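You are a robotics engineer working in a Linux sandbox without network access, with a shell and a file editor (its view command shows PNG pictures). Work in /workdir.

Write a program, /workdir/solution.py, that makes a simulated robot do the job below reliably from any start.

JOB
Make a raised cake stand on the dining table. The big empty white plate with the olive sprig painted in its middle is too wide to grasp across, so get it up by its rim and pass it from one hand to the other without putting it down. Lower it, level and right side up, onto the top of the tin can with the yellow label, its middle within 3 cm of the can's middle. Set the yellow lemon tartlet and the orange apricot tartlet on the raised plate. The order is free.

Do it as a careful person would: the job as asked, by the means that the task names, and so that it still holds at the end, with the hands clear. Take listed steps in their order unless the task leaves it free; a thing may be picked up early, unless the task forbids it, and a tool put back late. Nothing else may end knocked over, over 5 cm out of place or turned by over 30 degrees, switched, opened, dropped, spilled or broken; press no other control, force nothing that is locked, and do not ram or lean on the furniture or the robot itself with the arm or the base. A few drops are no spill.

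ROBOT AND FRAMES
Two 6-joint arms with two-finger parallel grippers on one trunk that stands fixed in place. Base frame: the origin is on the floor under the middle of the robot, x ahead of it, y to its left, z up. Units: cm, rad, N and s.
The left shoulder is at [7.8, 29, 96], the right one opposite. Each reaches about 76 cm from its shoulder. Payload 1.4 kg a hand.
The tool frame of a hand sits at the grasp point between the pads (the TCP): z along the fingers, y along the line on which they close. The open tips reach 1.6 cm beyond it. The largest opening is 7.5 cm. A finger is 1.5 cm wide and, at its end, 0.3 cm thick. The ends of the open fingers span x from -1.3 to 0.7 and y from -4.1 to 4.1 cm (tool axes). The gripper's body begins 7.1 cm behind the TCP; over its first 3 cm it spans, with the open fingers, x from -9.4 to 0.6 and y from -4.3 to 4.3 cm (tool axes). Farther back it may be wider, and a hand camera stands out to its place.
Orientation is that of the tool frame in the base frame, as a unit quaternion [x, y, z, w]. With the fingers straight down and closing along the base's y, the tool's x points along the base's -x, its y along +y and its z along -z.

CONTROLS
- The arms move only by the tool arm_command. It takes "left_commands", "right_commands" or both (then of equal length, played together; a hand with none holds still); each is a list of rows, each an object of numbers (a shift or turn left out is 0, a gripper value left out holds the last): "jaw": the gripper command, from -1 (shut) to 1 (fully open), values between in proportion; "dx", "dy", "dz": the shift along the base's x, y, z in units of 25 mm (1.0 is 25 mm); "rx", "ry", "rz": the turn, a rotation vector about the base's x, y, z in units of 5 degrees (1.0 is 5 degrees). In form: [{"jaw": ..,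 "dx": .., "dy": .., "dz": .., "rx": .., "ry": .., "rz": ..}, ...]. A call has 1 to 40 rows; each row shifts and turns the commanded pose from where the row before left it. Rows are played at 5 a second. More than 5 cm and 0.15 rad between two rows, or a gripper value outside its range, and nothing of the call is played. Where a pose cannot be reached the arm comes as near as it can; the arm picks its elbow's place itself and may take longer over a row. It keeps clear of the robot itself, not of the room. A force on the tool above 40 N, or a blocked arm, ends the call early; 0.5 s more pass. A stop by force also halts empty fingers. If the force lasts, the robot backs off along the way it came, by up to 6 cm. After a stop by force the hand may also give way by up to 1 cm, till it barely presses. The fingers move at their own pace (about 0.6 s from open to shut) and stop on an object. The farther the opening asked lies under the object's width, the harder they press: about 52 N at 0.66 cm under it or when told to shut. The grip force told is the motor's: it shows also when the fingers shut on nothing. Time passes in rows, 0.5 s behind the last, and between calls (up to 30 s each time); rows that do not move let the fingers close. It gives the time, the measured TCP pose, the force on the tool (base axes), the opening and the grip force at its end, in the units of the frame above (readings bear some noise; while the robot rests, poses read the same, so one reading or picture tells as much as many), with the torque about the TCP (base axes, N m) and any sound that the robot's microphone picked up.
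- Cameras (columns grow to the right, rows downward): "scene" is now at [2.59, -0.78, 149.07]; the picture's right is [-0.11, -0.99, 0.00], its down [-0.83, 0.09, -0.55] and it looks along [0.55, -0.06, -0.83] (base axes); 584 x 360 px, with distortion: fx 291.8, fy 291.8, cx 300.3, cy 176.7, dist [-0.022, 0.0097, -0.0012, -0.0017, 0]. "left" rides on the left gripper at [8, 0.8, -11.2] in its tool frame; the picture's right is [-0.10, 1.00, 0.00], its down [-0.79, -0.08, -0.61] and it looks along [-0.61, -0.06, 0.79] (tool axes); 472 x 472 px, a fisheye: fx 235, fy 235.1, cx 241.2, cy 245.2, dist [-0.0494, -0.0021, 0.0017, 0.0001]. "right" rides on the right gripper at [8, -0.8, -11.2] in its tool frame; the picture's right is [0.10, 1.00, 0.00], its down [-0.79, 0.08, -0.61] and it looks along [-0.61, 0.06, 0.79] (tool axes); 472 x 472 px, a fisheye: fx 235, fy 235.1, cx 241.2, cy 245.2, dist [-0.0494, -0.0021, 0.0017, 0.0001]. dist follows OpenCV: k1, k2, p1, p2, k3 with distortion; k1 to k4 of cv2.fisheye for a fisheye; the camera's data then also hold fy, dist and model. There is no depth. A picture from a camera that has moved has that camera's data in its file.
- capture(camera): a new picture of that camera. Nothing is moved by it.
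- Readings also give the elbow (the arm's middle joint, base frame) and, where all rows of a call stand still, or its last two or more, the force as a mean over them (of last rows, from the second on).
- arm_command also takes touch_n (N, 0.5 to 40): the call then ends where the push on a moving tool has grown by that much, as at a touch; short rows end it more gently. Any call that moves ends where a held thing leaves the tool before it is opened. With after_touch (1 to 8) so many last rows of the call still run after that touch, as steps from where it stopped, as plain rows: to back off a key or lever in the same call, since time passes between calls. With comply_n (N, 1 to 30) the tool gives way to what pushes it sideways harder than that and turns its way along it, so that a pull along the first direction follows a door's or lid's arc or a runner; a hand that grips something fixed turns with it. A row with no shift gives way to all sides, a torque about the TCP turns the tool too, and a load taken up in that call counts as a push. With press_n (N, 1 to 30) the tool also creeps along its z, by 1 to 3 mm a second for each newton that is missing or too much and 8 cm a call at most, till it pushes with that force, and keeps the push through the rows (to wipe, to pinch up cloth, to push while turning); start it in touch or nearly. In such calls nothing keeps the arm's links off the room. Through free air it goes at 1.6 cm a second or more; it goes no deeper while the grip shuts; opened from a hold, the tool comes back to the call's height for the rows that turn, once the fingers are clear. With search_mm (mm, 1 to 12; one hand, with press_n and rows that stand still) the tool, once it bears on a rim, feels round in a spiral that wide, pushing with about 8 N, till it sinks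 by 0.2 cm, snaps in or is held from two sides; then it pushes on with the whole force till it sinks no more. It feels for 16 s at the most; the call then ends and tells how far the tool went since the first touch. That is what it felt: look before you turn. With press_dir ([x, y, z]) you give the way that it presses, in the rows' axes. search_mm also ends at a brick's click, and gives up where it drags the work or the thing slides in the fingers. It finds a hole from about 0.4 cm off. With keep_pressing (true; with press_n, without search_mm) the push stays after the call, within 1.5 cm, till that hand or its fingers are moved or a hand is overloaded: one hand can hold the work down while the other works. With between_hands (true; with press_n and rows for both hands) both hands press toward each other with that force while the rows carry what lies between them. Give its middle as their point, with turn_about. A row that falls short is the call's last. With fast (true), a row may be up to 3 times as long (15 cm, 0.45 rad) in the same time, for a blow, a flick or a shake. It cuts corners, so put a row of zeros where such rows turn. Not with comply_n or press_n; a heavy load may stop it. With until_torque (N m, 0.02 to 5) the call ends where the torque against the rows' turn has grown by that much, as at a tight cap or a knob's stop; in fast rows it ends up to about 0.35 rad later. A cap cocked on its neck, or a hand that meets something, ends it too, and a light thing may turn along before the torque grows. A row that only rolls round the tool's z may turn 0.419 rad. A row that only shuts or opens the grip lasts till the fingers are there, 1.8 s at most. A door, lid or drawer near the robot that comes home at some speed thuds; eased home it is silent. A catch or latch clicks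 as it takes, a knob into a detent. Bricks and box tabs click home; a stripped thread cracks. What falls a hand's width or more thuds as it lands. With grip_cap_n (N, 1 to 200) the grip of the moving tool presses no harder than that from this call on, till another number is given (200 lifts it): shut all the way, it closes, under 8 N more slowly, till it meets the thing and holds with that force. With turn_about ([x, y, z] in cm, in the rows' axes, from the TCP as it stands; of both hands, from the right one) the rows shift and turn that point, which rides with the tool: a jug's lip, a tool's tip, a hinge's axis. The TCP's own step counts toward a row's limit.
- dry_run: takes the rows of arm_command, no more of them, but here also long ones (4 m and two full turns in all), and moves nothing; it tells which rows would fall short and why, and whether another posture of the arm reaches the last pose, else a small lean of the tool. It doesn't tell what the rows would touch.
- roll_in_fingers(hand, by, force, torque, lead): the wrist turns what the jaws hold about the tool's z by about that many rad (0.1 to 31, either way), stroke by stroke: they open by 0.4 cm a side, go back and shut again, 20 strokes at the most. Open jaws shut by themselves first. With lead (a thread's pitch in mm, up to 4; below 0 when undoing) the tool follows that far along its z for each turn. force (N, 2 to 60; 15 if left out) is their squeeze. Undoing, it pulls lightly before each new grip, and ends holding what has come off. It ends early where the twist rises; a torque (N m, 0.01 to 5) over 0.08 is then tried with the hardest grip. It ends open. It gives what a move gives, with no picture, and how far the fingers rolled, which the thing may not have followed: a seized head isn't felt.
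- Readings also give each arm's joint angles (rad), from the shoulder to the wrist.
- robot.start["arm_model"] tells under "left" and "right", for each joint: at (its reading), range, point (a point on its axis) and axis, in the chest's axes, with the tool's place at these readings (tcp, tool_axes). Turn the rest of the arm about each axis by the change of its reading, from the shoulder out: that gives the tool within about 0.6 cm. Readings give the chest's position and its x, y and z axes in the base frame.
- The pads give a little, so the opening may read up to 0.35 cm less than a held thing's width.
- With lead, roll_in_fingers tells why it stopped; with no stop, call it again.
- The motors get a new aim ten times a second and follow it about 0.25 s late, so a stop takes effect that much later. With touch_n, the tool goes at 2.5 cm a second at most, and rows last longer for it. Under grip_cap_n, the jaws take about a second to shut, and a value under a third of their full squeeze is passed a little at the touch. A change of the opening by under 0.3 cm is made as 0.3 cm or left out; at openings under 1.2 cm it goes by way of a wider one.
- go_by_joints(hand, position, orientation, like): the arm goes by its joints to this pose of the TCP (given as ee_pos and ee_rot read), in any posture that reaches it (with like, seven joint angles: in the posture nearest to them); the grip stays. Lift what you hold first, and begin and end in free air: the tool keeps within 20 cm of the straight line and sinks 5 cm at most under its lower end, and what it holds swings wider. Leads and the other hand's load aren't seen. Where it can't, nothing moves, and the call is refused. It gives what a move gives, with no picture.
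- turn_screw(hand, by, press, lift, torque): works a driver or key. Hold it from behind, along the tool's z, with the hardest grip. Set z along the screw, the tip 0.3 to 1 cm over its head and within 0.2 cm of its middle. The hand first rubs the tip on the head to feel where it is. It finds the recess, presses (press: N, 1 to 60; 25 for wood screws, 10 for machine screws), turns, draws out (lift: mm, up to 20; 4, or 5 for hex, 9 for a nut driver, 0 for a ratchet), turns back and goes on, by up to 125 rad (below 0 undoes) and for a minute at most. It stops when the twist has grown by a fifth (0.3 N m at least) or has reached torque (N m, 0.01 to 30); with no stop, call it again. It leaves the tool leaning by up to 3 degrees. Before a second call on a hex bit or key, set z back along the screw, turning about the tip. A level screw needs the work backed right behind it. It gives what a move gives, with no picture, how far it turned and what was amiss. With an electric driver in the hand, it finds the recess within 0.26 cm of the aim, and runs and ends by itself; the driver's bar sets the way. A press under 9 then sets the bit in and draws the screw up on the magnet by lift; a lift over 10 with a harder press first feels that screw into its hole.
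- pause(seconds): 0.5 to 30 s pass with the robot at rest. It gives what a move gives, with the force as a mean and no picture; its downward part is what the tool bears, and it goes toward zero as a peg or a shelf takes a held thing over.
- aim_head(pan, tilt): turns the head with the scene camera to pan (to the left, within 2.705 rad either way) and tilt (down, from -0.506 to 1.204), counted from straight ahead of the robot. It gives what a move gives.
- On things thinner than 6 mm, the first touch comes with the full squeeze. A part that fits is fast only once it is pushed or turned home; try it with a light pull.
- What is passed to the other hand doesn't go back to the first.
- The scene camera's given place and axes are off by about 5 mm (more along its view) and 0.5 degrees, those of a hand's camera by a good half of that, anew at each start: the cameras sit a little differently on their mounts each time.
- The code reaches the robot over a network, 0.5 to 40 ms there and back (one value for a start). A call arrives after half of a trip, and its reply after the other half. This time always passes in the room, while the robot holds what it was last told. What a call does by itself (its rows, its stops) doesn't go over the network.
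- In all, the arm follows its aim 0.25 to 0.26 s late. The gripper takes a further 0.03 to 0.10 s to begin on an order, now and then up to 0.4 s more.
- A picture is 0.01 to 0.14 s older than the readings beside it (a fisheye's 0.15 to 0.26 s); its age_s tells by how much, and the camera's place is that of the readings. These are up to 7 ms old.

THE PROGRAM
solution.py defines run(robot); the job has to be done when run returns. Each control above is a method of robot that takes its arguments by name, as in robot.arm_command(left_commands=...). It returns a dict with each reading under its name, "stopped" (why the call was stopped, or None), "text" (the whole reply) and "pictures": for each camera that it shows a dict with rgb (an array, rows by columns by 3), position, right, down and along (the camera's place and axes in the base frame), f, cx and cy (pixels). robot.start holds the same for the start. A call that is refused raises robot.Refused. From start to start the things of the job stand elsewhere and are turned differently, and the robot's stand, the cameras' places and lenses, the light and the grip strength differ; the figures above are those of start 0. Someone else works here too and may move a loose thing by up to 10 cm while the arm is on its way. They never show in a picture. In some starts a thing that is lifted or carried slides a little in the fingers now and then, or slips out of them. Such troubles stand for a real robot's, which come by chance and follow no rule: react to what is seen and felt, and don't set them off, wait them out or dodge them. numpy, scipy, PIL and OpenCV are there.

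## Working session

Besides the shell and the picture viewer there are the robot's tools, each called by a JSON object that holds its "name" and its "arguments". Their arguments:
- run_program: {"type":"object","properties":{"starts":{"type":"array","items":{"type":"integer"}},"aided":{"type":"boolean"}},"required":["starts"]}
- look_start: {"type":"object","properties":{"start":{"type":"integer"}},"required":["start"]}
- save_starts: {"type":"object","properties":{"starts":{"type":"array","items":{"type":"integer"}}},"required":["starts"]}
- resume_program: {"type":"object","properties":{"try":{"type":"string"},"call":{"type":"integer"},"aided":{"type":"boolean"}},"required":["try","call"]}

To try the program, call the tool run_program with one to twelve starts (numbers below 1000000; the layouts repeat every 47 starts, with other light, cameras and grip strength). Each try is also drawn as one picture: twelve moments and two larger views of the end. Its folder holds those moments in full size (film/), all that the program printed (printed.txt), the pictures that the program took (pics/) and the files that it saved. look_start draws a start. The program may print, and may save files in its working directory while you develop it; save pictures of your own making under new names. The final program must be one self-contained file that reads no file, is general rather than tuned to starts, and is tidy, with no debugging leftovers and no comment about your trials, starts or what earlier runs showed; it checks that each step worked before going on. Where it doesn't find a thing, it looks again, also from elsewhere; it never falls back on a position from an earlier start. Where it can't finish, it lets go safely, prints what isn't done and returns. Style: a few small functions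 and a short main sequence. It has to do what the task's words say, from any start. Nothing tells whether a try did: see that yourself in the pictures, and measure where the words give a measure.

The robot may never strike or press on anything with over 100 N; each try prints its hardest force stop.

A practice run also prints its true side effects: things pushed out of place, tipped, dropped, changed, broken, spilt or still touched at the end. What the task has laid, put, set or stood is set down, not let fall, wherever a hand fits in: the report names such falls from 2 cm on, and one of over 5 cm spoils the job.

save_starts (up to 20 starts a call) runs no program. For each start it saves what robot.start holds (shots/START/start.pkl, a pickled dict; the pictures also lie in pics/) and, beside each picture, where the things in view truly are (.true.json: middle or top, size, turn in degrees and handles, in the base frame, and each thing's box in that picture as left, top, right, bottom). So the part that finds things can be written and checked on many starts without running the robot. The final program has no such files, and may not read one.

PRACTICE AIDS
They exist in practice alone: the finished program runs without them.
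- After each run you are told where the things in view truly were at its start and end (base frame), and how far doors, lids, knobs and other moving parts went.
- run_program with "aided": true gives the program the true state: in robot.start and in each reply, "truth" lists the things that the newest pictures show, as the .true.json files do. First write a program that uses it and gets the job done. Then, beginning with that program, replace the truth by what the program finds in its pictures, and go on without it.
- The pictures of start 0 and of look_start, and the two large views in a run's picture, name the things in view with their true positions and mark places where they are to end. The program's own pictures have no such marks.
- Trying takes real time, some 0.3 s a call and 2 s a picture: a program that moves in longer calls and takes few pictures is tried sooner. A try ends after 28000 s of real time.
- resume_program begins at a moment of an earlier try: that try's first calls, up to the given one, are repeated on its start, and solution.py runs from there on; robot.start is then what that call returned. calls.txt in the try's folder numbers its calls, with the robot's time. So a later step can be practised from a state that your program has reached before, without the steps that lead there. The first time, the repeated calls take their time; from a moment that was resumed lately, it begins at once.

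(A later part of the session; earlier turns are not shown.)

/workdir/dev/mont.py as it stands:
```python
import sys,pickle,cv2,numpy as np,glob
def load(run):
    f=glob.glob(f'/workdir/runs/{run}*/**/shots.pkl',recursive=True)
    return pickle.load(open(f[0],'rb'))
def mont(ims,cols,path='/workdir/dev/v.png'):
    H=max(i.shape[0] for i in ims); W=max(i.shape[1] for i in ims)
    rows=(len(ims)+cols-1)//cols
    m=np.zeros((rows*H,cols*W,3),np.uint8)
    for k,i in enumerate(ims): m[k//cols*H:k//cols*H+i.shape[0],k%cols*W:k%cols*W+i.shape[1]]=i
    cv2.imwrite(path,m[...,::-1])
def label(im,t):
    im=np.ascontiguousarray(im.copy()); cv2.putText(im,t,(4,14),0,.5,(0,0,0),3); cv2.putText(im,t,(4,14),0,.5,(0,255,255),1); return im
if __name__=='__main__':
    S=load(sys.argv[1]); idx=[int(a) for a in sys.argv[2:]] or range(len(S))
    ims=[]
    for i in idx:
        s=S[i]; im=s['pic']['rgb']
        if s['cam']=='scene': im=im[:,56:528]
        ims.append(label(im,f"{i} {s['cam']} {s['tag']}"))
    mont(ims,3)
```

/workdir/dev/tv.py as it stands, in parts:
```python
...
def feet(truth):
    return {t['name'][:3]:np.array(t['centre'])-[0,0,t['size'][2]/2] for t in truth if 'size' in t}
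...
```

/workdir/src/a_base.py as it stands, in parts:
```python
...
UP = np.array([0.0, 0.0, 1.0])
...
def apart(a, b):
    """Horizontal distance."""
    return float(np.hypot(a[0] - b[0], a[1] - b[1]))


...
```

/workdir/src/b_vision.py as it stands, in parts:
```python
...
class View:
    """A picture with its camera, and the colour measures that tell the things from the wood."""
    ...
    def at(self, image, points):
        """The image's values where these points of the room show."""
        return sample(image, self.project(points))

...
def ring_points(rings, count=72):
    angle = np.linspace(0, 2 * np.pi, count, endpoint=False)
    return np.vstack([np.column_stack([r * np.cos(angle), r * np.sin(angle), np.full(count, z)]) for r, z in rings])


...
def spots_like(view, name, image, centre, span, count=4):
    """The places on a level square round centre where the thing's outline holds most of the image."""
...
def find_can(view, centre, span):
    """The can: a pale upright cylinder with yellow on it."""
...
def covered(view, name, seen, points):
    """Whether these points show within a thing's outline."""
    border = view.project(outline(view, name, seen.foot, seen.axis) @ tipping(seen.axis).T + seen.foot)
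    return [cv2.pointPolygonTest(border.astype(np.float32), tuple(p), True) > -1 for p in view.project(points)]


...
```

```bash
cd /workdir && ls && ls dev src runs && cat src/a_base.py
```

```text
dev
pics
runs
shots
solution.py
src
start0
dev:
cam.py
e2.py
e3.py
e4.py
e5.py
ik.py
kin.py
lib.py
lib2.py
lib3.py
m0.png
m1.png
m2.png
m3.png
m4.png
m5.png
mont.py
plate.py
summ.py
t1.py
t2.py
t3.py
t4.py
tv.py
v.png

runs:
004_start0
005_start0
006_start0
007_start0
008_start0
009_start1
009_start10
009_start12
009_start19
009_start2
009_start27
009_start28
009_start29
009_start3
009_start31
009_start43
009_start6

src:
a_base.py
b_vision.py
"""Builds a cake stand: plate up by its rim, from hand to hand, onto the can, two tartlets on it.

Units are cm, rad and N, in the robot's base frame.
"""
from collections import namedtuple

import cv2
import numpy as np
from scipy.ndimage import maximum_filter
from scipy.optimize import least_squares
from scipy.spatial.transform import Rotation

deg = np.radians
UP = np.array([0.0, 0.0, 1.0])
DINING_HEIGHT = 76.0            # first guess of the table's top; the plate's outline gives the real one

# All things are round: rings of (radius, height), counted from the middle of their foot.
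SHAPES = {
    "plate": np.array([(7.0, 0.0), (12.42, 1.45), (12.42, 1.8)]),
    "can": np.array([(4.25, 0.0), (4.25, 11.5)]),
    "lemon": np.array([(1.7, 0.0), (2.3, 1.9), (1.75, 2.75), (0.6, 3.2)]),
    "apricot": np.array([(1.7, 0.0), (2.3, 3.3), (1.75, 4.15), (0.6, 4.6)]),
}
TARTLETS = ("lemon", "apricot")

Seen = namedtuple("Seen", "foot axis quality")


class Trouble(Exception):
    """A step did not work out."""


def unit(v):
    return v / np.linalg.norm(v, axis=-1, keepdims=True)


def bearing(angle):
    return np.array([np.cos(angle), np.sin(angle), 0.0])


def apart(a, b):
    """Horizontal distance."""
    return float(np.hypot(a[0] - b[0], a[1] - b[1]))


def turn(vector):
    return Rotation.from_rotvec(vector).as_matrix()


def tipping(axis):
    """The shortest turn that takes the vertical to this axis."""
    return turn(np.cross(UP, axis) / np.sinc(tilt(axis) / np.pi))


def tilt(axis):
    return float(np.arccos(np.clip(axis[2], -1, 1)))
```

```bash
cd /workdir && cat src/b_vision.py && cat dev/tv.py
```

```text
# ---------------------------------------------------------------- seeing

class View:
    """A picture with its camera, and the colour measures that tell the things from the wood."""

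    def __init__(self, picture):
        self.rgb = picture["rgb"].astype(np.float32)
        self.place = np.array(picture["position"], float)
        self.axes = Rotation.from_matrix(np.column_stack([picture[k] for k in ("right", "down", "along")])).as_matrix()
        self.focal = np.array([picture["f"], picture.get("fy", picture["f"])])
        self.centre = np.array([picture["cx"], picture["cy"]])
        self.dist = picture.get("dist", np.zeros(5))
        self.fisheye = picture.get("model") == "fisheye"
        smooth = cv2.GaussianBlur(self.rgb, (0, 0), 0.7)
        r, g, b = np.moveaxis(np.log(smooth + 12), 2, 0)
        self.yellow, self.red, self.light = 2 * g - r - b, r - g, smooth.max(axis=2)

    def project(self, points):
        x, y, z = np.moveaxis((points - self.place) @ self.axes, -1, 0)
        if self.fisheye:
            off = np.hypot(x, y) + 1e-9
            angle = np.arctan2(off, z)
            gain = angle * np.polyval([*self.dist[::-1], 1], angle ** 2) / off
            u, v = x * gain, y * gain
        else:
            k1, k2, p1, p2, k3 = self.dist
            x, y = x / np.maximum(z, 1), y / np.maximum(z, 1)
            r2 = x * x + y * y
            gain = np.polyval([k3, k2, k1, 1], r2)
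            u = x * gain + 2 * p1 * x * y + p2 * (r2 + 2 * x * x)
            v = y * gain + 2 * p2 * x * y + p1 * (r2 + 2 * y * y)
        return np.stack([u, v], -1) * self.focal + self.centre

    def at(self, image, points):
        """The image's values where these points of the room show."""
        return sample(image, self.project(points))

    def likeness(self, name, near):
        """An image that is about 1 on this kind of thing and 0 or less on what lies around it."""
        if name == "plate":
            white = np.median(self.at(self.rgb, ring_points([(4, 0.4), (7, 0.4), (9, 0.9)]) + near), axis=0)
            return 1 - np.linalg.norm(self.rgb - white, axis=2) / 70
        around = ring_points([(r, 0) for r in ((9, 12, 15) if name == "can" else (4.5, 5.5, 7))]) + near
        lit = self.at(self.light, around) > 0.6 * np.percentile(self.at(self.light, around), 75)
        if name == "can":
            wood = np.percentile(self.at(self.red, around)[lit], 60) if lit.any() else 0.4
            return (wood - self.red) / 0.2
        ground = np.median(self.at(self.yellow, around)[lit]) if lit.any() else 0.0
        return (self.yellow - ground) / 0.3


def sample(image, pixels):
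    flat = pixels.reshape(-1, 2).astype(np.float32)
    rows = np.resize(flat, (len(flat) // 1000 + 1, 1000, 2))
    values = cv2.remap(image, rows, None, cv2.INTER_LINEAR, borderMode=cv2.BORDER_CONSTANT)
    return values.reshape(-1, *image.shape[2:])[:len(flat)].reshape(pixels.shape[:-1] + image.shape[2:])


def ring_points(rings, count=72):
    angle = np.linspace(0, 2 * np.pi, count, endpoint=False)
    return np.vstack([np.column_stack([r * np.cos(angle), r * np.sin(angle), np.full(count, z)]) for r, z in rings])


def outline(view, name, foot, axis, count=120):
    """Evenly spaced points of a thing, in its own frame, that lie on its outline in this view."""
    body = ring_points(SHAPES[name])
    pixels = view.project(body @ tipping(axis).T + foot)
    loop = cv2.convexHull(pixels.astype(np.float32), returnPoints=False)[:, 0]
    loop = np.append(loop, loop[0])
    run = np.append(0, np.cumsum(np.linalg.norm(np.diff(pixels[loop], axis=0), axis=1)))
    steps = np.linspace(0, run[-1], count, endpoint=False)
    return np.column_stack([np.interp(steps, run, c) for c in body[loop].T])


def edges_along(view, image, pixels, outward, reach):
    """For each outline pixel: how far outward the image drops, and whether it clearly does."""
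    steps = np.arange(-reach - 2, reach + 2.1, 0.5)
    spots = pixels[:, None] + steps[:, None] * outward[:, None]
    profile = sample(image, spots)
    capped = np.clip(profile, 0, 1)
    drop = capped[:, 1:-7] - capped[:, 7:-1] + 0.1 * np.tanh(profile[:, 2:-6] - profile[:, 6:-2])
    best = drop.argmax(axis=1)
    rows, window = np.arange(len(pixels))[:, None], best[:, None] + np.arange(8)
    slope = np.maximum(-np.diff(profile, axis=1), 0)[rows, window] ** 2 + 1e-9
    unhidden = sample(view.light, spots)[rows, window].min(axis=1) > 0.3 * np.median(view.light)
    return (slope * (steps[window] + 0.25)).sum(axis=1) / slope.sum(axis=1), (drop.max(axis=1) > 0.3) & unhidden


def fit(view, name, foot, axis=UP, reach=8, standing=False):
    """Fits a thing's outline to the picture. Only the plate may tilt; a standing thing keeps its height."""
    start = np.append(foot, axis[:2] / axis[2])
    free = np.array([1, 1, not standing, name == "plate", name == "plate"], float)
    pose = lambda d: ((start + d * free)[:3], unit(np.append((start + d * free)[3:], 1)))
    change = np.zeros(5)
    for width in (reach, 0.6 * reach, 4, 3, 2):
        body = outline(view, name, *pose(change))
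        shown = lambda d: view.project(body @ tipping(pose(d)[1]).T + pose(d)[0])
        pixels = shown(change)
        outward = unit((np.roll(pixels, -1, 0) - np.roll(pixels, 1, 0))[:, ::-1] * [1, -1])
        offset, clear = edges_along(view, view.likeness(name, pose(change)[0]), pixels, outward, width)
        misses = lambda d: (((shown(d) - pixels) * outward).sum(axis=1) - offset)[clear]
        for scale in (max(width / 4, 0.7), 0.7):
            change = least_squares(lambda d: np.append(misses(d), d * [0.1, 0.1, 0.1, 1, 1]), change,
                                   loss="cauchy", f_scale=scale, x_scale=[1, 1, 1, 0.05, 0.05]).x
    return Seen(*pose(change), np.sum(np.abs(misses(change)) < (1.5 if view.fisheye else 0.9)) / len(body))


def spots_like(view, name, image, centre, span, count=4):
    """The places on a level square round centre where the thing's outline holds most of the image."""
    shape, step = SHAPES[name], 1.5 if name == "plate" else 0.8
    ticks = np.arange(-span, span + 0.1, step)
    feet = centre + np.stack(np.meshgrid(ticks, ticks, [0.0], indexing="ij"), -1)[:, :, 0]
    middle = shape[-1, 1] / 2 * UP
    sight = unit(feet + middle - view.place)[:, :, None]
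    across = unit(np.cross(sight, UP))
    angle = np.linspace(0, 2 * np.pi, 12, endpoint=False)[:, None] + 0.1
    ways = np.cos(angle) * across + np.sin(angle) * np.cross(sight, across)
    flat = ways * [1, 1, 0]
    ring = shape[np.argmax(np.linalg.norm(flat, axis=-1)[..., None] * shape[:, 0] + ways[..., 2:] * shape[:, 1], -1)]
    border = ring[..., :1] * unit(flat) + ring[..., 1:] * UP - middle
    value = lambda offsets: view.at(image, feet[:, :, None] + middle + offsets)
    inside = (value(0.35 * border) + value(0.75 * border)).mean(axis=-1) / 2
    outside = np.sort(value(border + 1.3 * ways), axis=-1)
    score = inside - outside[..., 3 if name in TARTLETS else 0:].mean(axis=-1)
    peaks = score == maximum_filter(score, size=int(2 * shape[:, 0].max() / step) | 1)
    order = np.argsort(-score[peaks])[:count]
    return list(zip(feet[peaks][order], score[peaks][order]))


def paleness(view):
    """About 1 on what is much less red than the wood, 0 on the wood."""
    lit = view.light > 0.8 * np.median(view.light)
    return np.clip((np.percentile(view.red[lit], 60) - view.red) / 0.25, 0, 1) * lit


def find_plate(view, centre, span):
    """The plate with the olive sprig, with its foot near the height of centre."""
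    for foot, _ in spots_like(view, "plate", paleness(view), centre, span):
        seen = fit(view, "plate", foot, reach=20 if view.fisheye else 8)
        shade = view.at(view.light, ring_points([(r, 0.4) for r in np.arange(0.5, 4, 0.3)]) + seen.foot)
        if seen.quality > 0.4 and abs(seen.foot[2] - centre[2]) < 6 and shade.min() < 0.9 * shade.max():
            return seen
    return None


def find_can(view, centre, span):
    """The can: a pale upright cylinder with yellow on it."""
    for foot, score in spots_like(view, "can", paleness(view), centre, span, count=6):
        seen = fit(view, "can", foot, reach=16 if view.fisheye else 5, standing=not view.fisheye)
        label = view.at(view.yellow, ring_points([(3.8, z) for z in (2, 4, 6)]) + seen.foot)
        if score > 0.25 and seen.quality > 0.3 and np.percentile(label, 97) > np.median(view.yellow) + 0.4:
            return seen
    return None


def covered(view, name, seen, points):
    """Whether these points show within a thing's outline."""
    border = view.project(outline(view, name, seen.foot, seen.axis) @ tipping(seen.axis).T + seen.foot)
    return [cv2.pointPolygonTest(border.astype(np.float32), tuple(p), True) > -1 for p in view.project(points)]


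def find_tartlet(view, name, centre, span, can=None):
    """A tartlet: a small yellow spot; the lemon one is much less red than the apricot one."""
    top = ring_points([(r, SHAPES[name][-1, 1] - 0.7) for r in (0.4, 0.8, 1.2)], 12)
    for foot, score in spots_like(view, name, view.yellow, centre, span, count=8):
        if score < 0.13 or (can and covered(view, "can", can, np.array([foot + 2 * UP]))[0]):
            continue
        seen = fit(view, name, foot, reach=12 if view.fisheye else 3, standing=not view.fisheye)
        ground = ring_points([(5, 0), (7, 0)]) + seen.foot
        yellow = np.median(view.at(view.yellow, top + seen.foot)) - np.median(view.at(view.yellow, ground))
        red = np.median(view.at(view.red, top + seen.foot))
        view.debug = (score, seen.quality, yellow, red)
        if yellow > 0.15 and seen.quality > 0.35 and (red < 0.22) == (name == "lemon") and red < 0.7:
            return seen
    return None


def find_edge(view, plate):
    """The table's edge nearest the robot, as (inward direction, its distance from the origin)."""
    green = np.log(view.rgb[..., 1] + 12)
    along, depth = np.arange(-45, 45.0), np.arange(3, 50, 0.3)
    best = (0.0, None, None)
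    for angle in deg(np.arange(-70, 70.1, 1.0)):
        inward = bearing(angle)
        points = plate - depth[:, None, None] * inward + along[:, None] * bearing(angle + np.pi / 2)
        shade = view.at(green, points)
        on_wood = view.at(view.light, points + 1.5 * inward) > 0.85 * np.median(view.light)
        drop = (np.clip(shade[:-4] - shade[4:], -0.3, 0.3) * on_wood[2:-2]).mean(axis=1) - 0.002 * depth[2:-2]
        if drop.max() > best[0]:
            best = (drop.max(), inward, plate @ inward - depth[2 + drop.argmax()])
    view.debug = best[0]
    return best[1:]

import sys,time; sys.path.insert(0,'/workdir/dev')
from mont import *
exec(open('/workdir/src/a_base.py').read()+open('/workdir/src/b_vision.py').read())
np.set_printoptions(precision=1, suppress=True)
def feet(truth):
    return {t['name'][:3]:np.array(t['centre'])-[0,0,t['size'][2]/2] for t in truth if 'size' in t}
KEY={'lemon':'lem','apricot':'apr','can':'can','plate':'din'}
def survey(pic,T,tag):
    t0=time.time(); v=View(pic); out=f'{tag:>4}'
    e=lambda s,k: 'NONE' if s is None else (f'{s.foot-T[k]} q{s.quality:.2f}' if k in T else '?')
    p=find_plate(v,np.array([55,-10,76.]),50); out+=' P'+e(p,'din')
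    if p is None: print(out); return
    mid=np.array([60,5,p.foot[2]]); c=find_can(v,mid,40); out+=' C'+e(c,'can')
    for n in TARTLETS:
        v.debug=(0,0,0,0); s=find_tartlet(v,n,mid,40,c); out+=f' {n[0].upper()}'+e(s,KEY[n])+' s%.2f y%.2f r%.2f'%(v.debug[0],*v.debug[2:])
    n,o=find_edge(v,p.foot); out+=f' edge {np.degrees(np.arctan2(n[1],n[0])):.0f} {o:.1f} in {p.foot@n-o:.1f} s{v.debug:.2f} {time.time()-t0:.1f}s'
    print(out.replace('  ',' '))
if __name__=='__main__':
  for f in sorted(glob.glob('/workdir/runs/009_*/shots.pkl')):
    S=pickle.load(open(f,'rb')); T=feet([t for s in S for t in s['truth']])
    survey(S[0]['pic'],T,f.split('start')[1].split('/')[0])
```

```bash
cd /workdir && cat dev/lib.py dev/lib2.py dev/lib3.py
```

```text
import numpy as np, cv2, pickle
from scipy.spatial.transform import Rotation as Rot
np.set_printoptions(precision=2, suppress=True, linewidth=200)
d=np.radians
UP=np.array([0,0,1.])
SIDE={'left':1,'right':-1}
def frame(heading,pitch,roll=0):
    z=np.array([np.cos(pitch)*np.cos(heading),np.cos(pitch)*np.sin(heading),-np.sin(pitch)])
    y=np.array([-np.sin(heading),np.cos(heading),0]); x=np.cross(y,z)
    return np.column_stack([x,y,z])@Rot.from_rotvec([0,0,roll]).as_matrix()
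def hv(h): return np.array([np.cos(h),np.sin(h),0])
def hpr(R):
    z=R[:,2]; h=np.arctan2(z[1],z[0]); p=-np.arcsin(z[2]); F=frame(h,p)
    return np.degrees([h,p,np.arctan2(R[:,0]@F[:,1],R[:,0]@F[:,0])])
class Bot:
    def __init__(s,robot):
        s.r=robot; s.last=robot.start; s.shots=[]
    def call(s,name,**k):
        r=getattr(s.r,name)(**k)
        if 'left_ee_pos' in r: s.last=r
        return r
    def pose(s,h):
        return np.array(s.last[h+'_ee_pos']),Rot.from_quat(s.last[h+'_ee_rot']).as_matrix()
    def show(s,t,h):
        p,R=s.pose(h); l=s.last
        print(f"{t:10s} t={l['clock']:.1f} {h[0]} p={p} hpr={hpr(R)} F={l[h+'_wrist_force']} T={l[h+'_ft_torque']} gap={l[h+'_finger_gap']} grip={l[h+'_grip_force']} q={np.degrees(l[h+'_joint angles']).round()} {l['stopped'] or ''}")
    def move(s,h,p=None,R=None,step=2.5,turn=.12,gap=None,hold=0,**k):
        p0,R0=s.pose(h)
        dp=np.zeros(3) if p is None else np.asarray(p)-p0
        dr=np.zeros(3) if R is None else Rot.from_matrix(R@R0.T).as_rotvec()
        n=int(max(1,np.ceil(np.linalg.norm(dp)/step),np.ceil(np.linalg.norm(dr)/turn)))
        row=dict(zip(['dx','dy','dz','rx','ry','rz'],map(float,np.r_[dp/2.5,dr/d(5)]/n)))
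        if gap is not None: row['jaw']=gap/3.75-1
        rows=[row]*n+[{}]*hold
        for i in range(0,len(rows),40):
            r=s.call('arm_command',**{h+'_commands':rows[i:i+40]},**k)
            if r['stopped']: break
        return r
    def shift(s,h,v,**k): return s.move(h,s.pose(h)[0]+np.asarray(v),**k)
    def jaw(s,h,gap,n=3,**k): return s.call('arm_command',**{h+'_commands':[{'jaw':gap/3.75-1}]*n},**k)
    def snap(s,cam,tag=''):
        r=s.call('capture',camera=cam)
        s.shots.append(dict(tag=tag,cam=cam,pic=r['pictures'][cam],truth=r.get('truth'),state={k:v for k,v in s.last.items() if k not in('pictures','text','truth')}))
        pickle.dump(s.shots,open('shots.pkl','wb'))
        return r['pictures'][cam]
    def truth(s,name):
        for src in [s.last]+[dict(truth=x['truth']) for x in s.shots[::-1]]+[s.r.start]:
            for t in src.get('truth') or []:
                if t['name'].startswith(name): return t
def ik(hand,p,R):
    x,z=R[:,0],R[:,2]
    W=p-16.62*z-4.4*x-[6,30*SIDE[hand],96.]
    psi=np.arctan2(W[1],W[0]); r=hv(psi); n=hv(psi+np.pi/2)
    a=np.arctan2(z@r,z[2])%(2*np.pi); b=np.arcsin(z@n)
    rho=W@r-7.4*np.sin(a)-2; h=W[2]-7.4*np.cos(a)
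    L1,L2=26.4,25.22
    D=np.hypot(rho,h)
    e=np.arccos(np.clip((D*D-L1*L1-L2*L2)/(2*L1*L2),-1,1))
    q3=e+0.240; q1=np.arctan2(rho,h)-np.arctan2(L2*np.sin(e),L1+L2*np.cos(e)); q4=a-q1-q3
    x0=np.cos(a)*r-np.sin(a)*UP
    roll=np.arctan2(np.cross(x0,x)@z,x0@x)
    return np.array([psi,q1,q3,q4,b,roll]),L1+L2-D
def fk(hand,q):
    psi,q1,q3,q4,b,roll=q; r=hv(psi); n=hv(psi+np.pi/2)
    link=lambda t: np.sin(t)*r+np.cos(t)*UP
    a=q1+q3+q4
    W=np.array([6,30*SIDE[hand],96.])+2*r+26.4*link(q1)+25.22*link(q1+q3-0.240)+7.4*link(a)
    z=np.cos(b)*link(a)+np.sin(b)*n; x0=link(a+np.pi/2); x=np.cos(roll)*x0+np.sin(roll)*np.cross(z,x0)
    return W+16.62*z+4.4*x,np.column_stack([x,np.cross(z,x),z])
def ease(hand,p,R):
    q,slack=ik(hand,p,R)
    return min(1.48-abs(q[3]),2*(1.4-abs(q[4])),2.0-abs(q[5]),2.95-q[2],2.0-q[1],slack/10)
def follow(b,h,poses,gap=None,hold=0,**k):
    p0,R0=b.pose(h); rows=[]
    for p,R in poses:
        dp=p-p0; dr=Rot.from_matrix(R@R0.T).as_rotvec()
        n=int(max(1,np.ceil(np.linalg.norm(dp)/4.5),np.ceil(np.linalg.norm(dr)/.14)))
        row=dict(zip(['dx','dy','dz','rx','ry','rz'],map(float,np.r_[dp/2.5,dr/d(5)]/n)))
        if gap is not None: row['jaw']=gap/3.75-1
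        rows+=[row]*n; p0,R0=p,R
    rows+=[{}]*hold
    for i in range(0,len(rows),40):
        r=b.call('arm_command',**{h+'_commands':rows[i:i+40]},**k)
        if r['stopped']: print('STOP',r['stopped']); break
    return r
def eased(n): return (1-np.cos(np.pi*np.arange(1,n+1)/n))/2
def swing(b,h,p,R,**k):
    q0=ik(h,*b.pose(h))[0]; q1=ik(h,np.array(p,float),R)[0]
    n=int(np.abs(q1-q0).max()/.09)+3
    return follow(b,h,[fk(h,q0+s*(q1-q0)) for s in eased(n)],**k)
def line(b,h,p=None,R=None,speed=10,**k):
    p0,R0=b.pose(h); p=p0 if p is None else np.array(p,float); R=R0 if R is None else R
    dr=Rot.from_matrix(R@R0.T).as_rotvec()
    n=int(5*(np.linalg.norm(p-p0)+25*np.linalg.norm(dr))/speed)+2
    return follow(b,h,[(p0+s*(p-p0),Rot.from_rotvec(s*dr).as_matrix()@R0) for s in eased(n)],**k)
def hand_balls(gap):
    B=[(-4.4,0,-12.5,3.3),(-4.4,0,-17,4),(8.9,0,-12.4,3),(4,0,-12,1.2)]
    for s in (1,-1):
        B+=[(-.3,s*(gap/2+.3),.8,.9),(-.5,s*(gap/2+.7),-2,1.3),(-3.5,s*(gap/2+.7),-2.5,1.3),(-1,s*(gap/2+1.2),-5.5,1.9),(-4.4,s*(gap/2+1.2),-5.5,1.9),(-7.6,s*(gap/2+1.2),-6.5,1.9),(-2,2*s,-8.5,2.8),(-7,2*s,-8.5,2.8)]
    return np.array(B)
def room(p,R,gap,obst):
    B=hand_balls(gap); P=p+B[:,:3]@R.T
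    return min([(np.hypot(np.maximum(np.hypot(*(P[:,:2]-c[:2]).T)-r,0),np.maximum(P[:,2]-top,0))-B[:,3]).min() for c,r,top in obst]+[9])
```

```bash
cd /workdir && cat dev/e4.py dev/e5.py dev/mont.py && python3 dev/tv.py
```

```text
def run(robot):
    b=Bot(robot)
    def pl(h):
        t=b.truth('dinner'); p,R=b.pose(h); print('     plate',t['centre'],t['tilt'],t['yaw'],'in tool',(np.array(t['centre'])-p)@R)
    def where(n):
        c=np.array(b.truth(n)['centre']); c[2]=76.5; return c
    swing(b,'left',[22,48,102],frame(d(30),d(80))); swing(b,'right',[22,-50,102],frame(d(-30),d(80)))
    b.call('aim_head',pan=0,tilt=0.95); b.snap('scene','survey')
    c=where('dinner')
    def score(H): return min(ease('right',c-r*hv(H)+z*UP,frame(H,d(p),d(90))) for r,z,p in [(16,2,23),(10,2,23),(10,6,13),(10,16,13)])
    H=max(d(np.arange(-20,130,2.5)),key=score); print('H',np.degrees(H),score(H))
    R=frame(H,d(23),d(90)); u=hv(H)
    swing(b,'right',c-18*u+14*UP,R,gap=3.0,hold=2); b.snap('right','pre')
    c=where('dinner'); print('plate',c)
    line(b,'right',c-16*u+4*UP,R); line(b,'right',c-16*u+3.5*UP,R,hold=2); b.show('pre1','right'); b.snap('right','low')
    b.call('arm_command',right_commands=[{}]*8,press_n=2,press_dir=[0,0,-1]); b.show('touch','right')
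    p=b.pose('right')[0]; t=c-9.8*u; t[2]=p[2]
    line(b,'right',t,speed=2.5,press_n=2,press_dir=[0,0,-1]); b.show('in','right'); pl('right')
    b.jaw('right',0); b.show('shut','right'); pl('right')
    line(b,'right',b.pose('right')[0]+4*UP,frame(H,d(13),d(90)),speed=4); b.show('up','right'); pl('right')
    line(b,'right',b.pose('right')[0]+11*UP,frame(H,d(13),d(90)),speed=6); b.show('up2','right'); pl('right')
    S=np.array([50,-5,94.]); Hr=d(65); Hl=d(-55)
    line(b,'right',S-10*hv(Hr),frame(Hr,d(13),d(90)),speed=8,hold=2); b.show('station','right'); pl('right')
    b.snap('scene','station'); b.snap('right','station'); pl('right')
    c=np.array(b.truth('dinner')['centre']); R=frame(Hl,d(13),d(-90)); u=hv(Hl)
    swing(b,'left',c-20*u+8*UP,R,gap=5,hold=2); b.show('Lpre','left'); b.snap('left','Lpre')
    line(b,'left',c-17*u+1*UP,R,hold=2); b.snap('left','Lpre2');
    c=np.array(b.truth('dinner')['centre'])
    line(b,'left',c-9.8*u+0.2*UP,R,speed=5,hold=2); b.show('Lin','left'); pl('left'); b.snap('left','Lin')
    b.jaw('left',0); b.show('Lshut','left'); b.show('','right'); pl('left')
    b.jaw('right',4); b.show('Ropen','left'); b.show('','right'); pl('left')
    line(b,'right',b.pose('right')[0]-9*b.pose('right')[1][:,2]+0*UP,speed=6); pl('left')
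    swing(b,'right',[22,-50,102],frame(d(-30),d(80))); b.snap('scene','left holds')
    k=where('can'); Hc=np.arctan2(k[1]-30,k[0]-6)
    def score(H): return ease('left',k-10*hv(H)+14*UP,frame(H,d(13),d(-90)))
    H=max(Hc+d(np.arange(-40,10,2.5)),key=score); print('Hc',np.degrees([Hc,H]),score(H))
    line(b,'left',k-10*hv(H)+16.5*UP,frame(H,d(13),d(-90)),speed=8,hold=2); b.show('over','left'); pl('left'); b.snap('scene','over'); b.snap('left','over')
    e=where('can')-where('dinner'); line(b,'left',b.pose('left')[0]+e,speed=4); pl('left')
    for i in range(7):
        b.shift('left',[0,0,-.9],step=.3); b.show('down','left'); pl('left')
        if b.truth('dinner')['centre'][2]<89.05: break
    b.jaw('left',1.5); pl('left'); b.jaw('left',4); b.show('open','left'); pl('left')
    line(b,'left',b.pose('left')[0]-8*b.pose('left')[1][:,2],speed=5); pl('left'); b.snap('scene','end')
def run(robot):
    b=Bot(robot)
    def where(n):
        c=np.array(b.truth(n)['centre']); c[2]=76.5; return c
    swing(b,'left',[22,48,102],frame(d(30),d(80))); swing(b,'right',[22,-50,102],frame(d(-30),d(80)))
    b.call('aim_head',pan=0,tilt=0.95); b.snap('scene','survey')
    for n,o in (('lemon','apricot'),('apricot','lemon')):
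        c=where(n); H0=np.arctan2(c[1]-30,c[0]-6); obst=[(where('can'),4.3,88),(where(o),2.3,81.1)]
        best=None
        for dh in range(-60,61,10):
            for pt in range(36,72,4):
                R=frame(H0+d(dh),d(pt)); p=c+2*UP
                sc=min(room(p,R,7.5,obst),2.5)+10*min(ease('left',p,R),.12)-abs(dh)*.004-abs(pt-56)*.01
                if best is None or sc>best[0]: best=sc,dh,pt,R,room(p,R,7.5,obst),ik('left',p,R)[1]
        sc,dh,pt,R,rm,sl=best; u=hv(H0+d(dh)); open('plan.txt','a').write(f'{n} {dh} {pt} {rm:.1f} {sl:.1f}\n')
        swing(b,'left',c+18*UP-5*u,R); line(b,'left',c+12*UP-3*u,R,hold=2); b.snap('left',n+' far')
        if sl>-1 and rm>1:
            line(b,'left',where(n)+7*UP-2*u,R,hold=2); b.snap('left',n+' near')
        line(b,'left',c+18*UP-5*u,R)
import sys,pickle,cv2,numpy as np,glob
def load(run):
    f=glob.glob(f'/workdir/runs/{run}*/**/shots.pkl',recursive=True)
    return pickle.load(open(f[0],'rb'))
def mont(ims,cols,path='/workdir/dev/v.png'):
    H=max(i.shape[0] for i in ims); W=max(i.shape[1] for i in ims)
    rows=(len(ims)+cols-1)//cols
    m=np.zeros((rows*H,cols*W,3),np.uint8)
    for k,i in enumerate(ims): m[k//cols*H:k//cols*H+i.shape[0],k%cols*W:k%cols*W+i.shape[1]]=i
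    cv2.imwrite(path,m[...,::-1])
def label(im,t):
    im=np.ascontiguousarray(im.copy()); cv2.putText(im,t,(4,14),0,.5,(0,0,0),3); cv2.putText(im,t,(4,14),0,.5,(0,255,255),1); return im
if __name__=='__main__':
    S=load(sys.argv[1]); idx=[int(a) for a in sys.argv[2:]] or range(len(S))
    ims=[]
    for i in idx:
        s=S[i]; im=s['pic']['rgb']
        if s['cam']=='scene': im=im[:,56:528]
        ims.append(label(im,f"{i} {s['cam']} {s['tag']}"))
    mont(ims,3)
  1 P[-1.8 -0.5 0.9] q1.00 C[-1.6 -1.1 1. ] q0.82 L[-1.4 -0.6 0.9] q0.78 s0.57 y0.71 r0.07 A[-1.4 -1.3 0.9] q0.64 s0.19 y0.23 r0.26 edge -2 43.3 in 9.6 s0.22 0.7s
 10 P[-1. -0.1 0.6] q1.00 C[-1. -0.4 0.6] q0.91 L[-1.2 -0.5 0.6] q0.88 s0.54 y0.68 r0.11 ANONE s0.18 y0.12 r0.24 edge -1 44.1 in 17.1 s0.27 0.7s
 12 P[0.6 0.3 1.8] q1.00 C[0.4 0.2 1.9] q0.88 L[ 0.3 -0.  1.8] q0.53 s0.53 y0.70 r0.09 A[-0.  0.  1.8] q0.61 s0.25 y0.32 r0.33 edge -1 45.3 in 9.6 s0.22 0.7s
  19 PNONE
  2 P[0.3 0.6 1.3] q1.00 C[0.2 0.4 1.4] q0.82 L[0.3 0.4 1.3] q0.68 s0.56 y0.79 r0.09 ANONE s0.21 y-0.05 r0.32 edge -1 44.8 in 10.5 s0.23 0.9s
 27 P[-0.6 0.7 1.1] q1.00 C[-0.5 0.4 1.2] q0.78 L[-0.2 0.6 1.1] q0.57 s0.48 y0.52 r0.09 ANONE s0.18 y0.20 r0.15 edge -1 44.6 in 12.3 s0.20 0.9s
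 28 P[ 0.4 0.8 -0.1] q1.00 C[ 0.5 0.5 -0.1] q0.87 L[ 0.8 0.6 -0.1] q0.68 s0.48 y0.69 r0.00 ANONE s0.18 y0.19 r0.13 edge -2 45.6 in 10.8 s0.22 0.8s
 29 P[-0.6 0.6 1.1] q1.00 C[-0.4 0.4 1.1] q0.78 LNONE s0.18 y0.12 r0.14 A[-1.2 -0.2 1.1] q0.57 s0.22 y0.31 r0.42 edge -1 44.1 in 15.3 s0.27 0.8s
  3 P[-1.4 -0.5 1. ] q1.00 C[-1.7 -0.8 1.1] q0.82 L[-1.5 -0.8 1. ] q0.93 s0.47 y0.53 r0.10 A[-2.8 -1.2 1. ] q0.48 s0.17 y0.23 r0.30 edge -1 42.9 in 10.2 s0.22 0.8s
 31 P[0.3 0.7 0.5] q1.00 C[-0.1 0.6 0.6] q0.89 L[0.5 0.5 0.5] q0.89 s0.65 y0.86 r0.12 A[-0.3 0.5 0.5] q0.43 s0.20 y0.28 r0.40 edge -1 18.5 in 15.6 s0.17 0.8s
 43 P[-0.9 0.1 0.9] q1.00 C[-0.9 -0.1 0.9] q0.80 L[-0.9 0.1 0.9] q0.76 s0.64 y0.82 r0.09 A[-1. -0.4 0.9] q0.49 s0.24 y0.32 r0.31 edge -2 39.2 in 12.9 s0.22 0.7s
  6 P[-0.6 -0.1 1.2] q0.98 C[-0.7 -0.3 1.2] q0.78 L[-0.6 -0.2 1.2] q0.84 s0.68 y0.85 r0.09 A[-0.6 -0.5 1.2] q0.52 s0.27 y0.33 r0.29 edge 43 25.7 in 8.7 s0.21 0.8s
```

```bash
cd /workdir && python3 -c "
import sys; sys.path.insert(0,'dev')
from mont import *
ims=[]
for s in (19,31,2,10,27,6):
    S=pickle.load(open(f'runs/009_start{s}/shots.pkl','rb'))
    ims.append(label(S[0]['pic']['rgb'],str(s)))
mont(ims,2)
"
```

```text
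(no output)
```

View /workdir/dev/v.png

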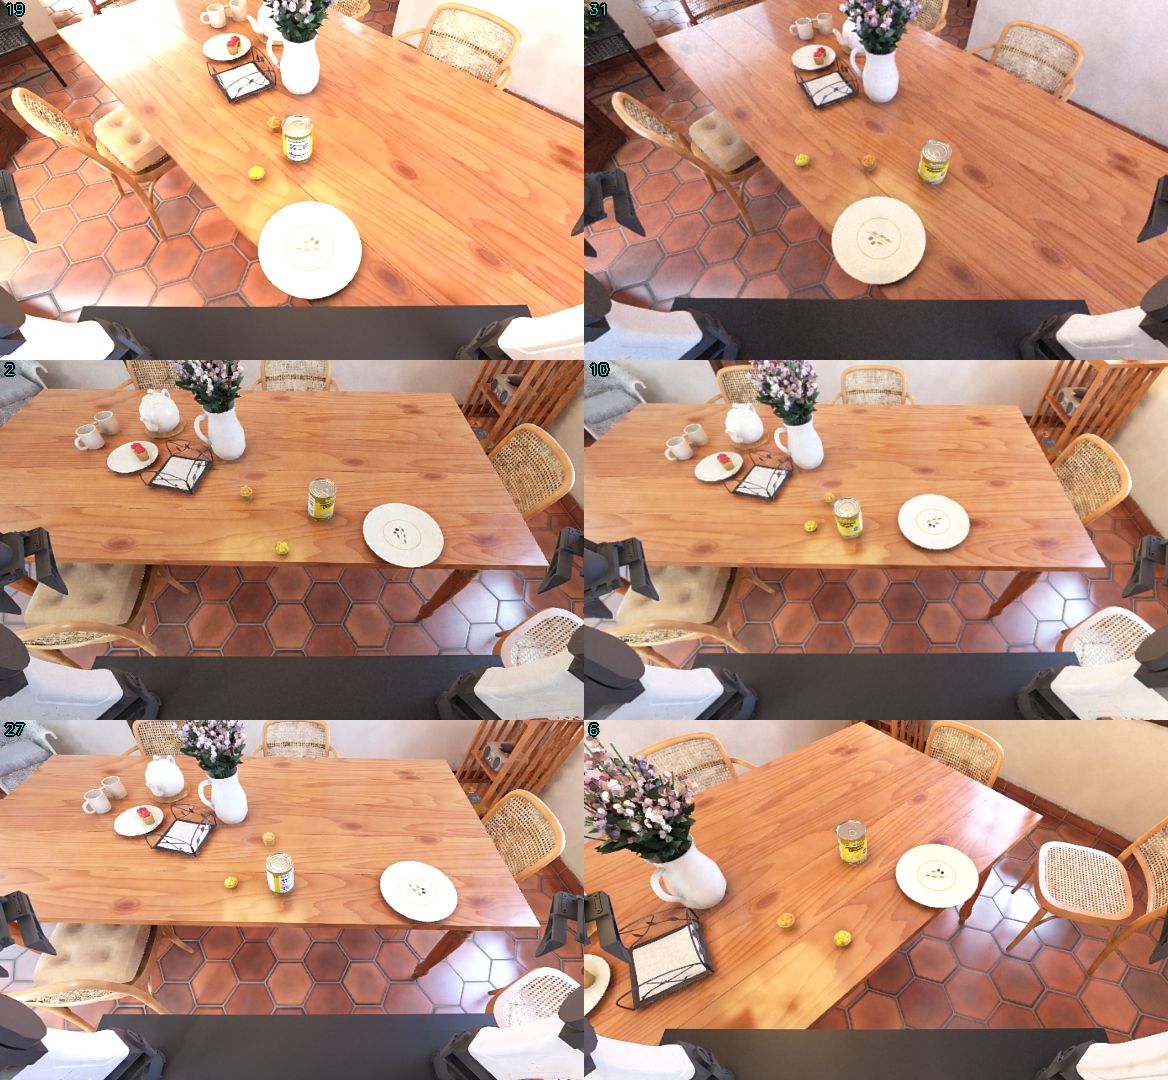

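```bash
cd /workdir && cat > dev/tv2.py <<'EOF'
from tv import *
for f in sorted(glob.glob('/workdir/runs/009_*/shots.pkl')):
    S=pickle.load(open(f,'rb')); T=feet([t for s in S for t in s['truth']])
    v=View(S[0]['pic']); mid=np.array([55,5,77.5]); c=find_can(v,mid,45); out=f.split('start')[1].split('/')[0]
    for foot,score in spots_like(v,'apricot',v.yellow,mid,45,count=8):
        if score<0.09: continue
        w=[k for k in T if apart(T[k],foot)<4]
        cov=c and covered(v,'can',c,np.array([foot+2*UP]))[0]
        if cov: continue
        body=ring_points([(r,z) for r in (0.4,1.0) for z in (2,3)],12)+foot; ground=ring_points([(5,0),(7,0)])+foot
        out+=f" | {''.join(w) or foot[:2].round()} s{score:.2f} r{np.median(v.at(v.red,body)):.2f}/{np.median(v.at(v.red,ground)):.2f}"
    print(out)
EOF
cd dev && python3 tv2.py
```

```text
1 | lem s0.49 r0.06/0.34 | apr s0.19 r0.26/0.35 | [20. 34.] s0.13 r0.31/0.31
10 | lem s0.46 r0.11/0.34 | apr s0.18 r0.25/0.31 | [20. 39.] s0.10 r0.30/0.30
12 | lem s0.48 r0.09/0.34 | apr s0.26 r0.34/0.46 | [36. 33.] s0.10 r0.43/0.48 | [21. 37.] s0.09 r0.36/0.35
19 | lem s0.52 r0.00/0.28 | apr s0.27 r0.20/0.29 | [48. -3.] s0.13 r0.11/0.16 | [37. 11.] s0.12 r0.12/0.14 | [84. 10.] s0.10 r0.29/0.36
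2 | lem s0.50 r0.09/0.31 | apr s0.21 r0.30/0.39 | [21. 38.] s0.09 r0.33/0.31 | [36. 34.] s0.09 r0.39/0.44
27 | lem s0.41 r0.06/0.32 | apr s0.18 r0.15/0.31 | [45.  2.] s0.12 r0.19/0.38 | [20. 38.] s0.12 r0.31/0.30 | [46.  7.] s0.09 r0.25/0.37
28 | lem s0.43 r-0.01/0.22 | apr s0.17 r0.15/0.27 | [21. 38.] s0.10 r0.23/0.20
29 | apr s0.22 r0.41/0.47 | lem s0.15 r0.34/0.43 | [36. 33.] s0.10 r0.46/0.54 | [20. 38.] s0.09 r0.41/0.41
3 | lem s0.40 r0.10/0.34 | apr s0.16 r0.30/0.38 | [20. 37.] s0.12 r0.32/0.34
31 | lem s0.57 r0.13/0.42 | apr s0.20 r0.40/0.42 | [37. 38.] s0.10 r0.30/0.40
43 | lem s0.53 r0.12/0.36 | apr s0.23 r0.30/0.39
6 | lem s0.64 r0.10/0.38 | apr s0.27 r0.29/0.40 | [ 59. -32.] s0.12 r0.00/0.01
```

```bash
cd /workdir && cat > dev/tv2.py <<'EOF'
from tv import *
D=[]
for f in sorted(glob.glob('/workdir/runs/009_*/shots.pkl')):
    S=pickle.load(open(f,'rb')); T=feet([t for s in S for t in s['truth']])
    v=View(S[0]['pic']); mid=np.array([55,5,77.5]); c=find_can(v,mid,45); D.append((v,T,c,mid))
for a,k in ((1,0),(.6,0),(.3,0),(0,0),(.6,.3),(1,.3),(1,.6),(.3,.3)):
  L,A,F=[],[],[]
  for v,T,c,mid in D:
    r,g,b=np.moveaxis(np.log(cv2.GaussianBlur(v.rgb,(0,0),.7)+12),2,0)
    img=(g-b)-a*(r-g)-k*r; fs=[0]
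    for foot,score in spots_like(v,'apricot',img,mid,45,count=12):
        w=[k for k in T if apart(T[k],foot)<4]
        if c and covered(v,'can',c,np.array([foot+2*UP]))[0]: continue
        if np.median(v.at(v.red,ring_points([(5,0),(7,0)])+foot))<0.08 and not w: continue
        if 'lem' in w: L.append(score)
        elif 'apr' in w: A.append(score)
        else: fs.append(score)
    F.append(max(fs))
  f=lambda x:' '.join('%d'%(100*y) for y in sorted(x))
  print(a,k,'L',f(L),'| A',f(A),'| F',f(F))
EOF
cd dev && python3 tv2.py
```

```text
1 0 L 15 40 40 43 46 47 49 49 51 53 56 63 | A 15 17 17 18 18 20 21 21 23 26 26 27 | F 6 8 9 9 9 9 10 10 12 12 12 12
0.6 0 L 13 33 33 38 40 40 40 41 45 47 48 54 | A 12 12 12 13 16 17 17 18 18 21 22 23 | F 7 8 9 10 10 11 11 11 11 12 13 13
0.3 0 L 10 28 28 33 34 35 35 35 41 41 43 47 | A 8 9 9 10 12 14 15 16 17 18 20 20 | F 10 13 15 15 16 16 16 16 17 17 18 18
0 0 L 9 24 24 27 28 29 31 31 35 37 39 40 | A 9 12 13 14 14 15 17 21 | F 13 14 21 22 22 22 22 23 23 24 24 24
0.6 0.3 L 14 33 34 39 39 40 41 42 47 47 49 52 | A 11 12 12 13 16 16 17 17 19 20 23 23 | F 13 16 18 18 18 18 18 19 19 19 20 20
1 0.3 L 16 40 41 44 46 47 48 51 52 55 56 62 | A 16 16 16 17 18 19 20 21 21 24 26 27 | F 9 12 12 12 13 13 14 14 17 18 19 21
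1 0.6 L 16 40 41 46 46 47 47 52 54 56 56 60 | A 16 16 17 17 19 20 21 22 25 25 26 28 | F 18 23 26 26 27 27 27 29 31 32 33 40
0.3 0.3 L 11 29 29 32 35 36 36 36 41 42 45 47 | A 10 10 10 11 13 13 14 16 17 18 21 22 | F 17 18 23 23 24 24 24 24 25 25 26 26
```

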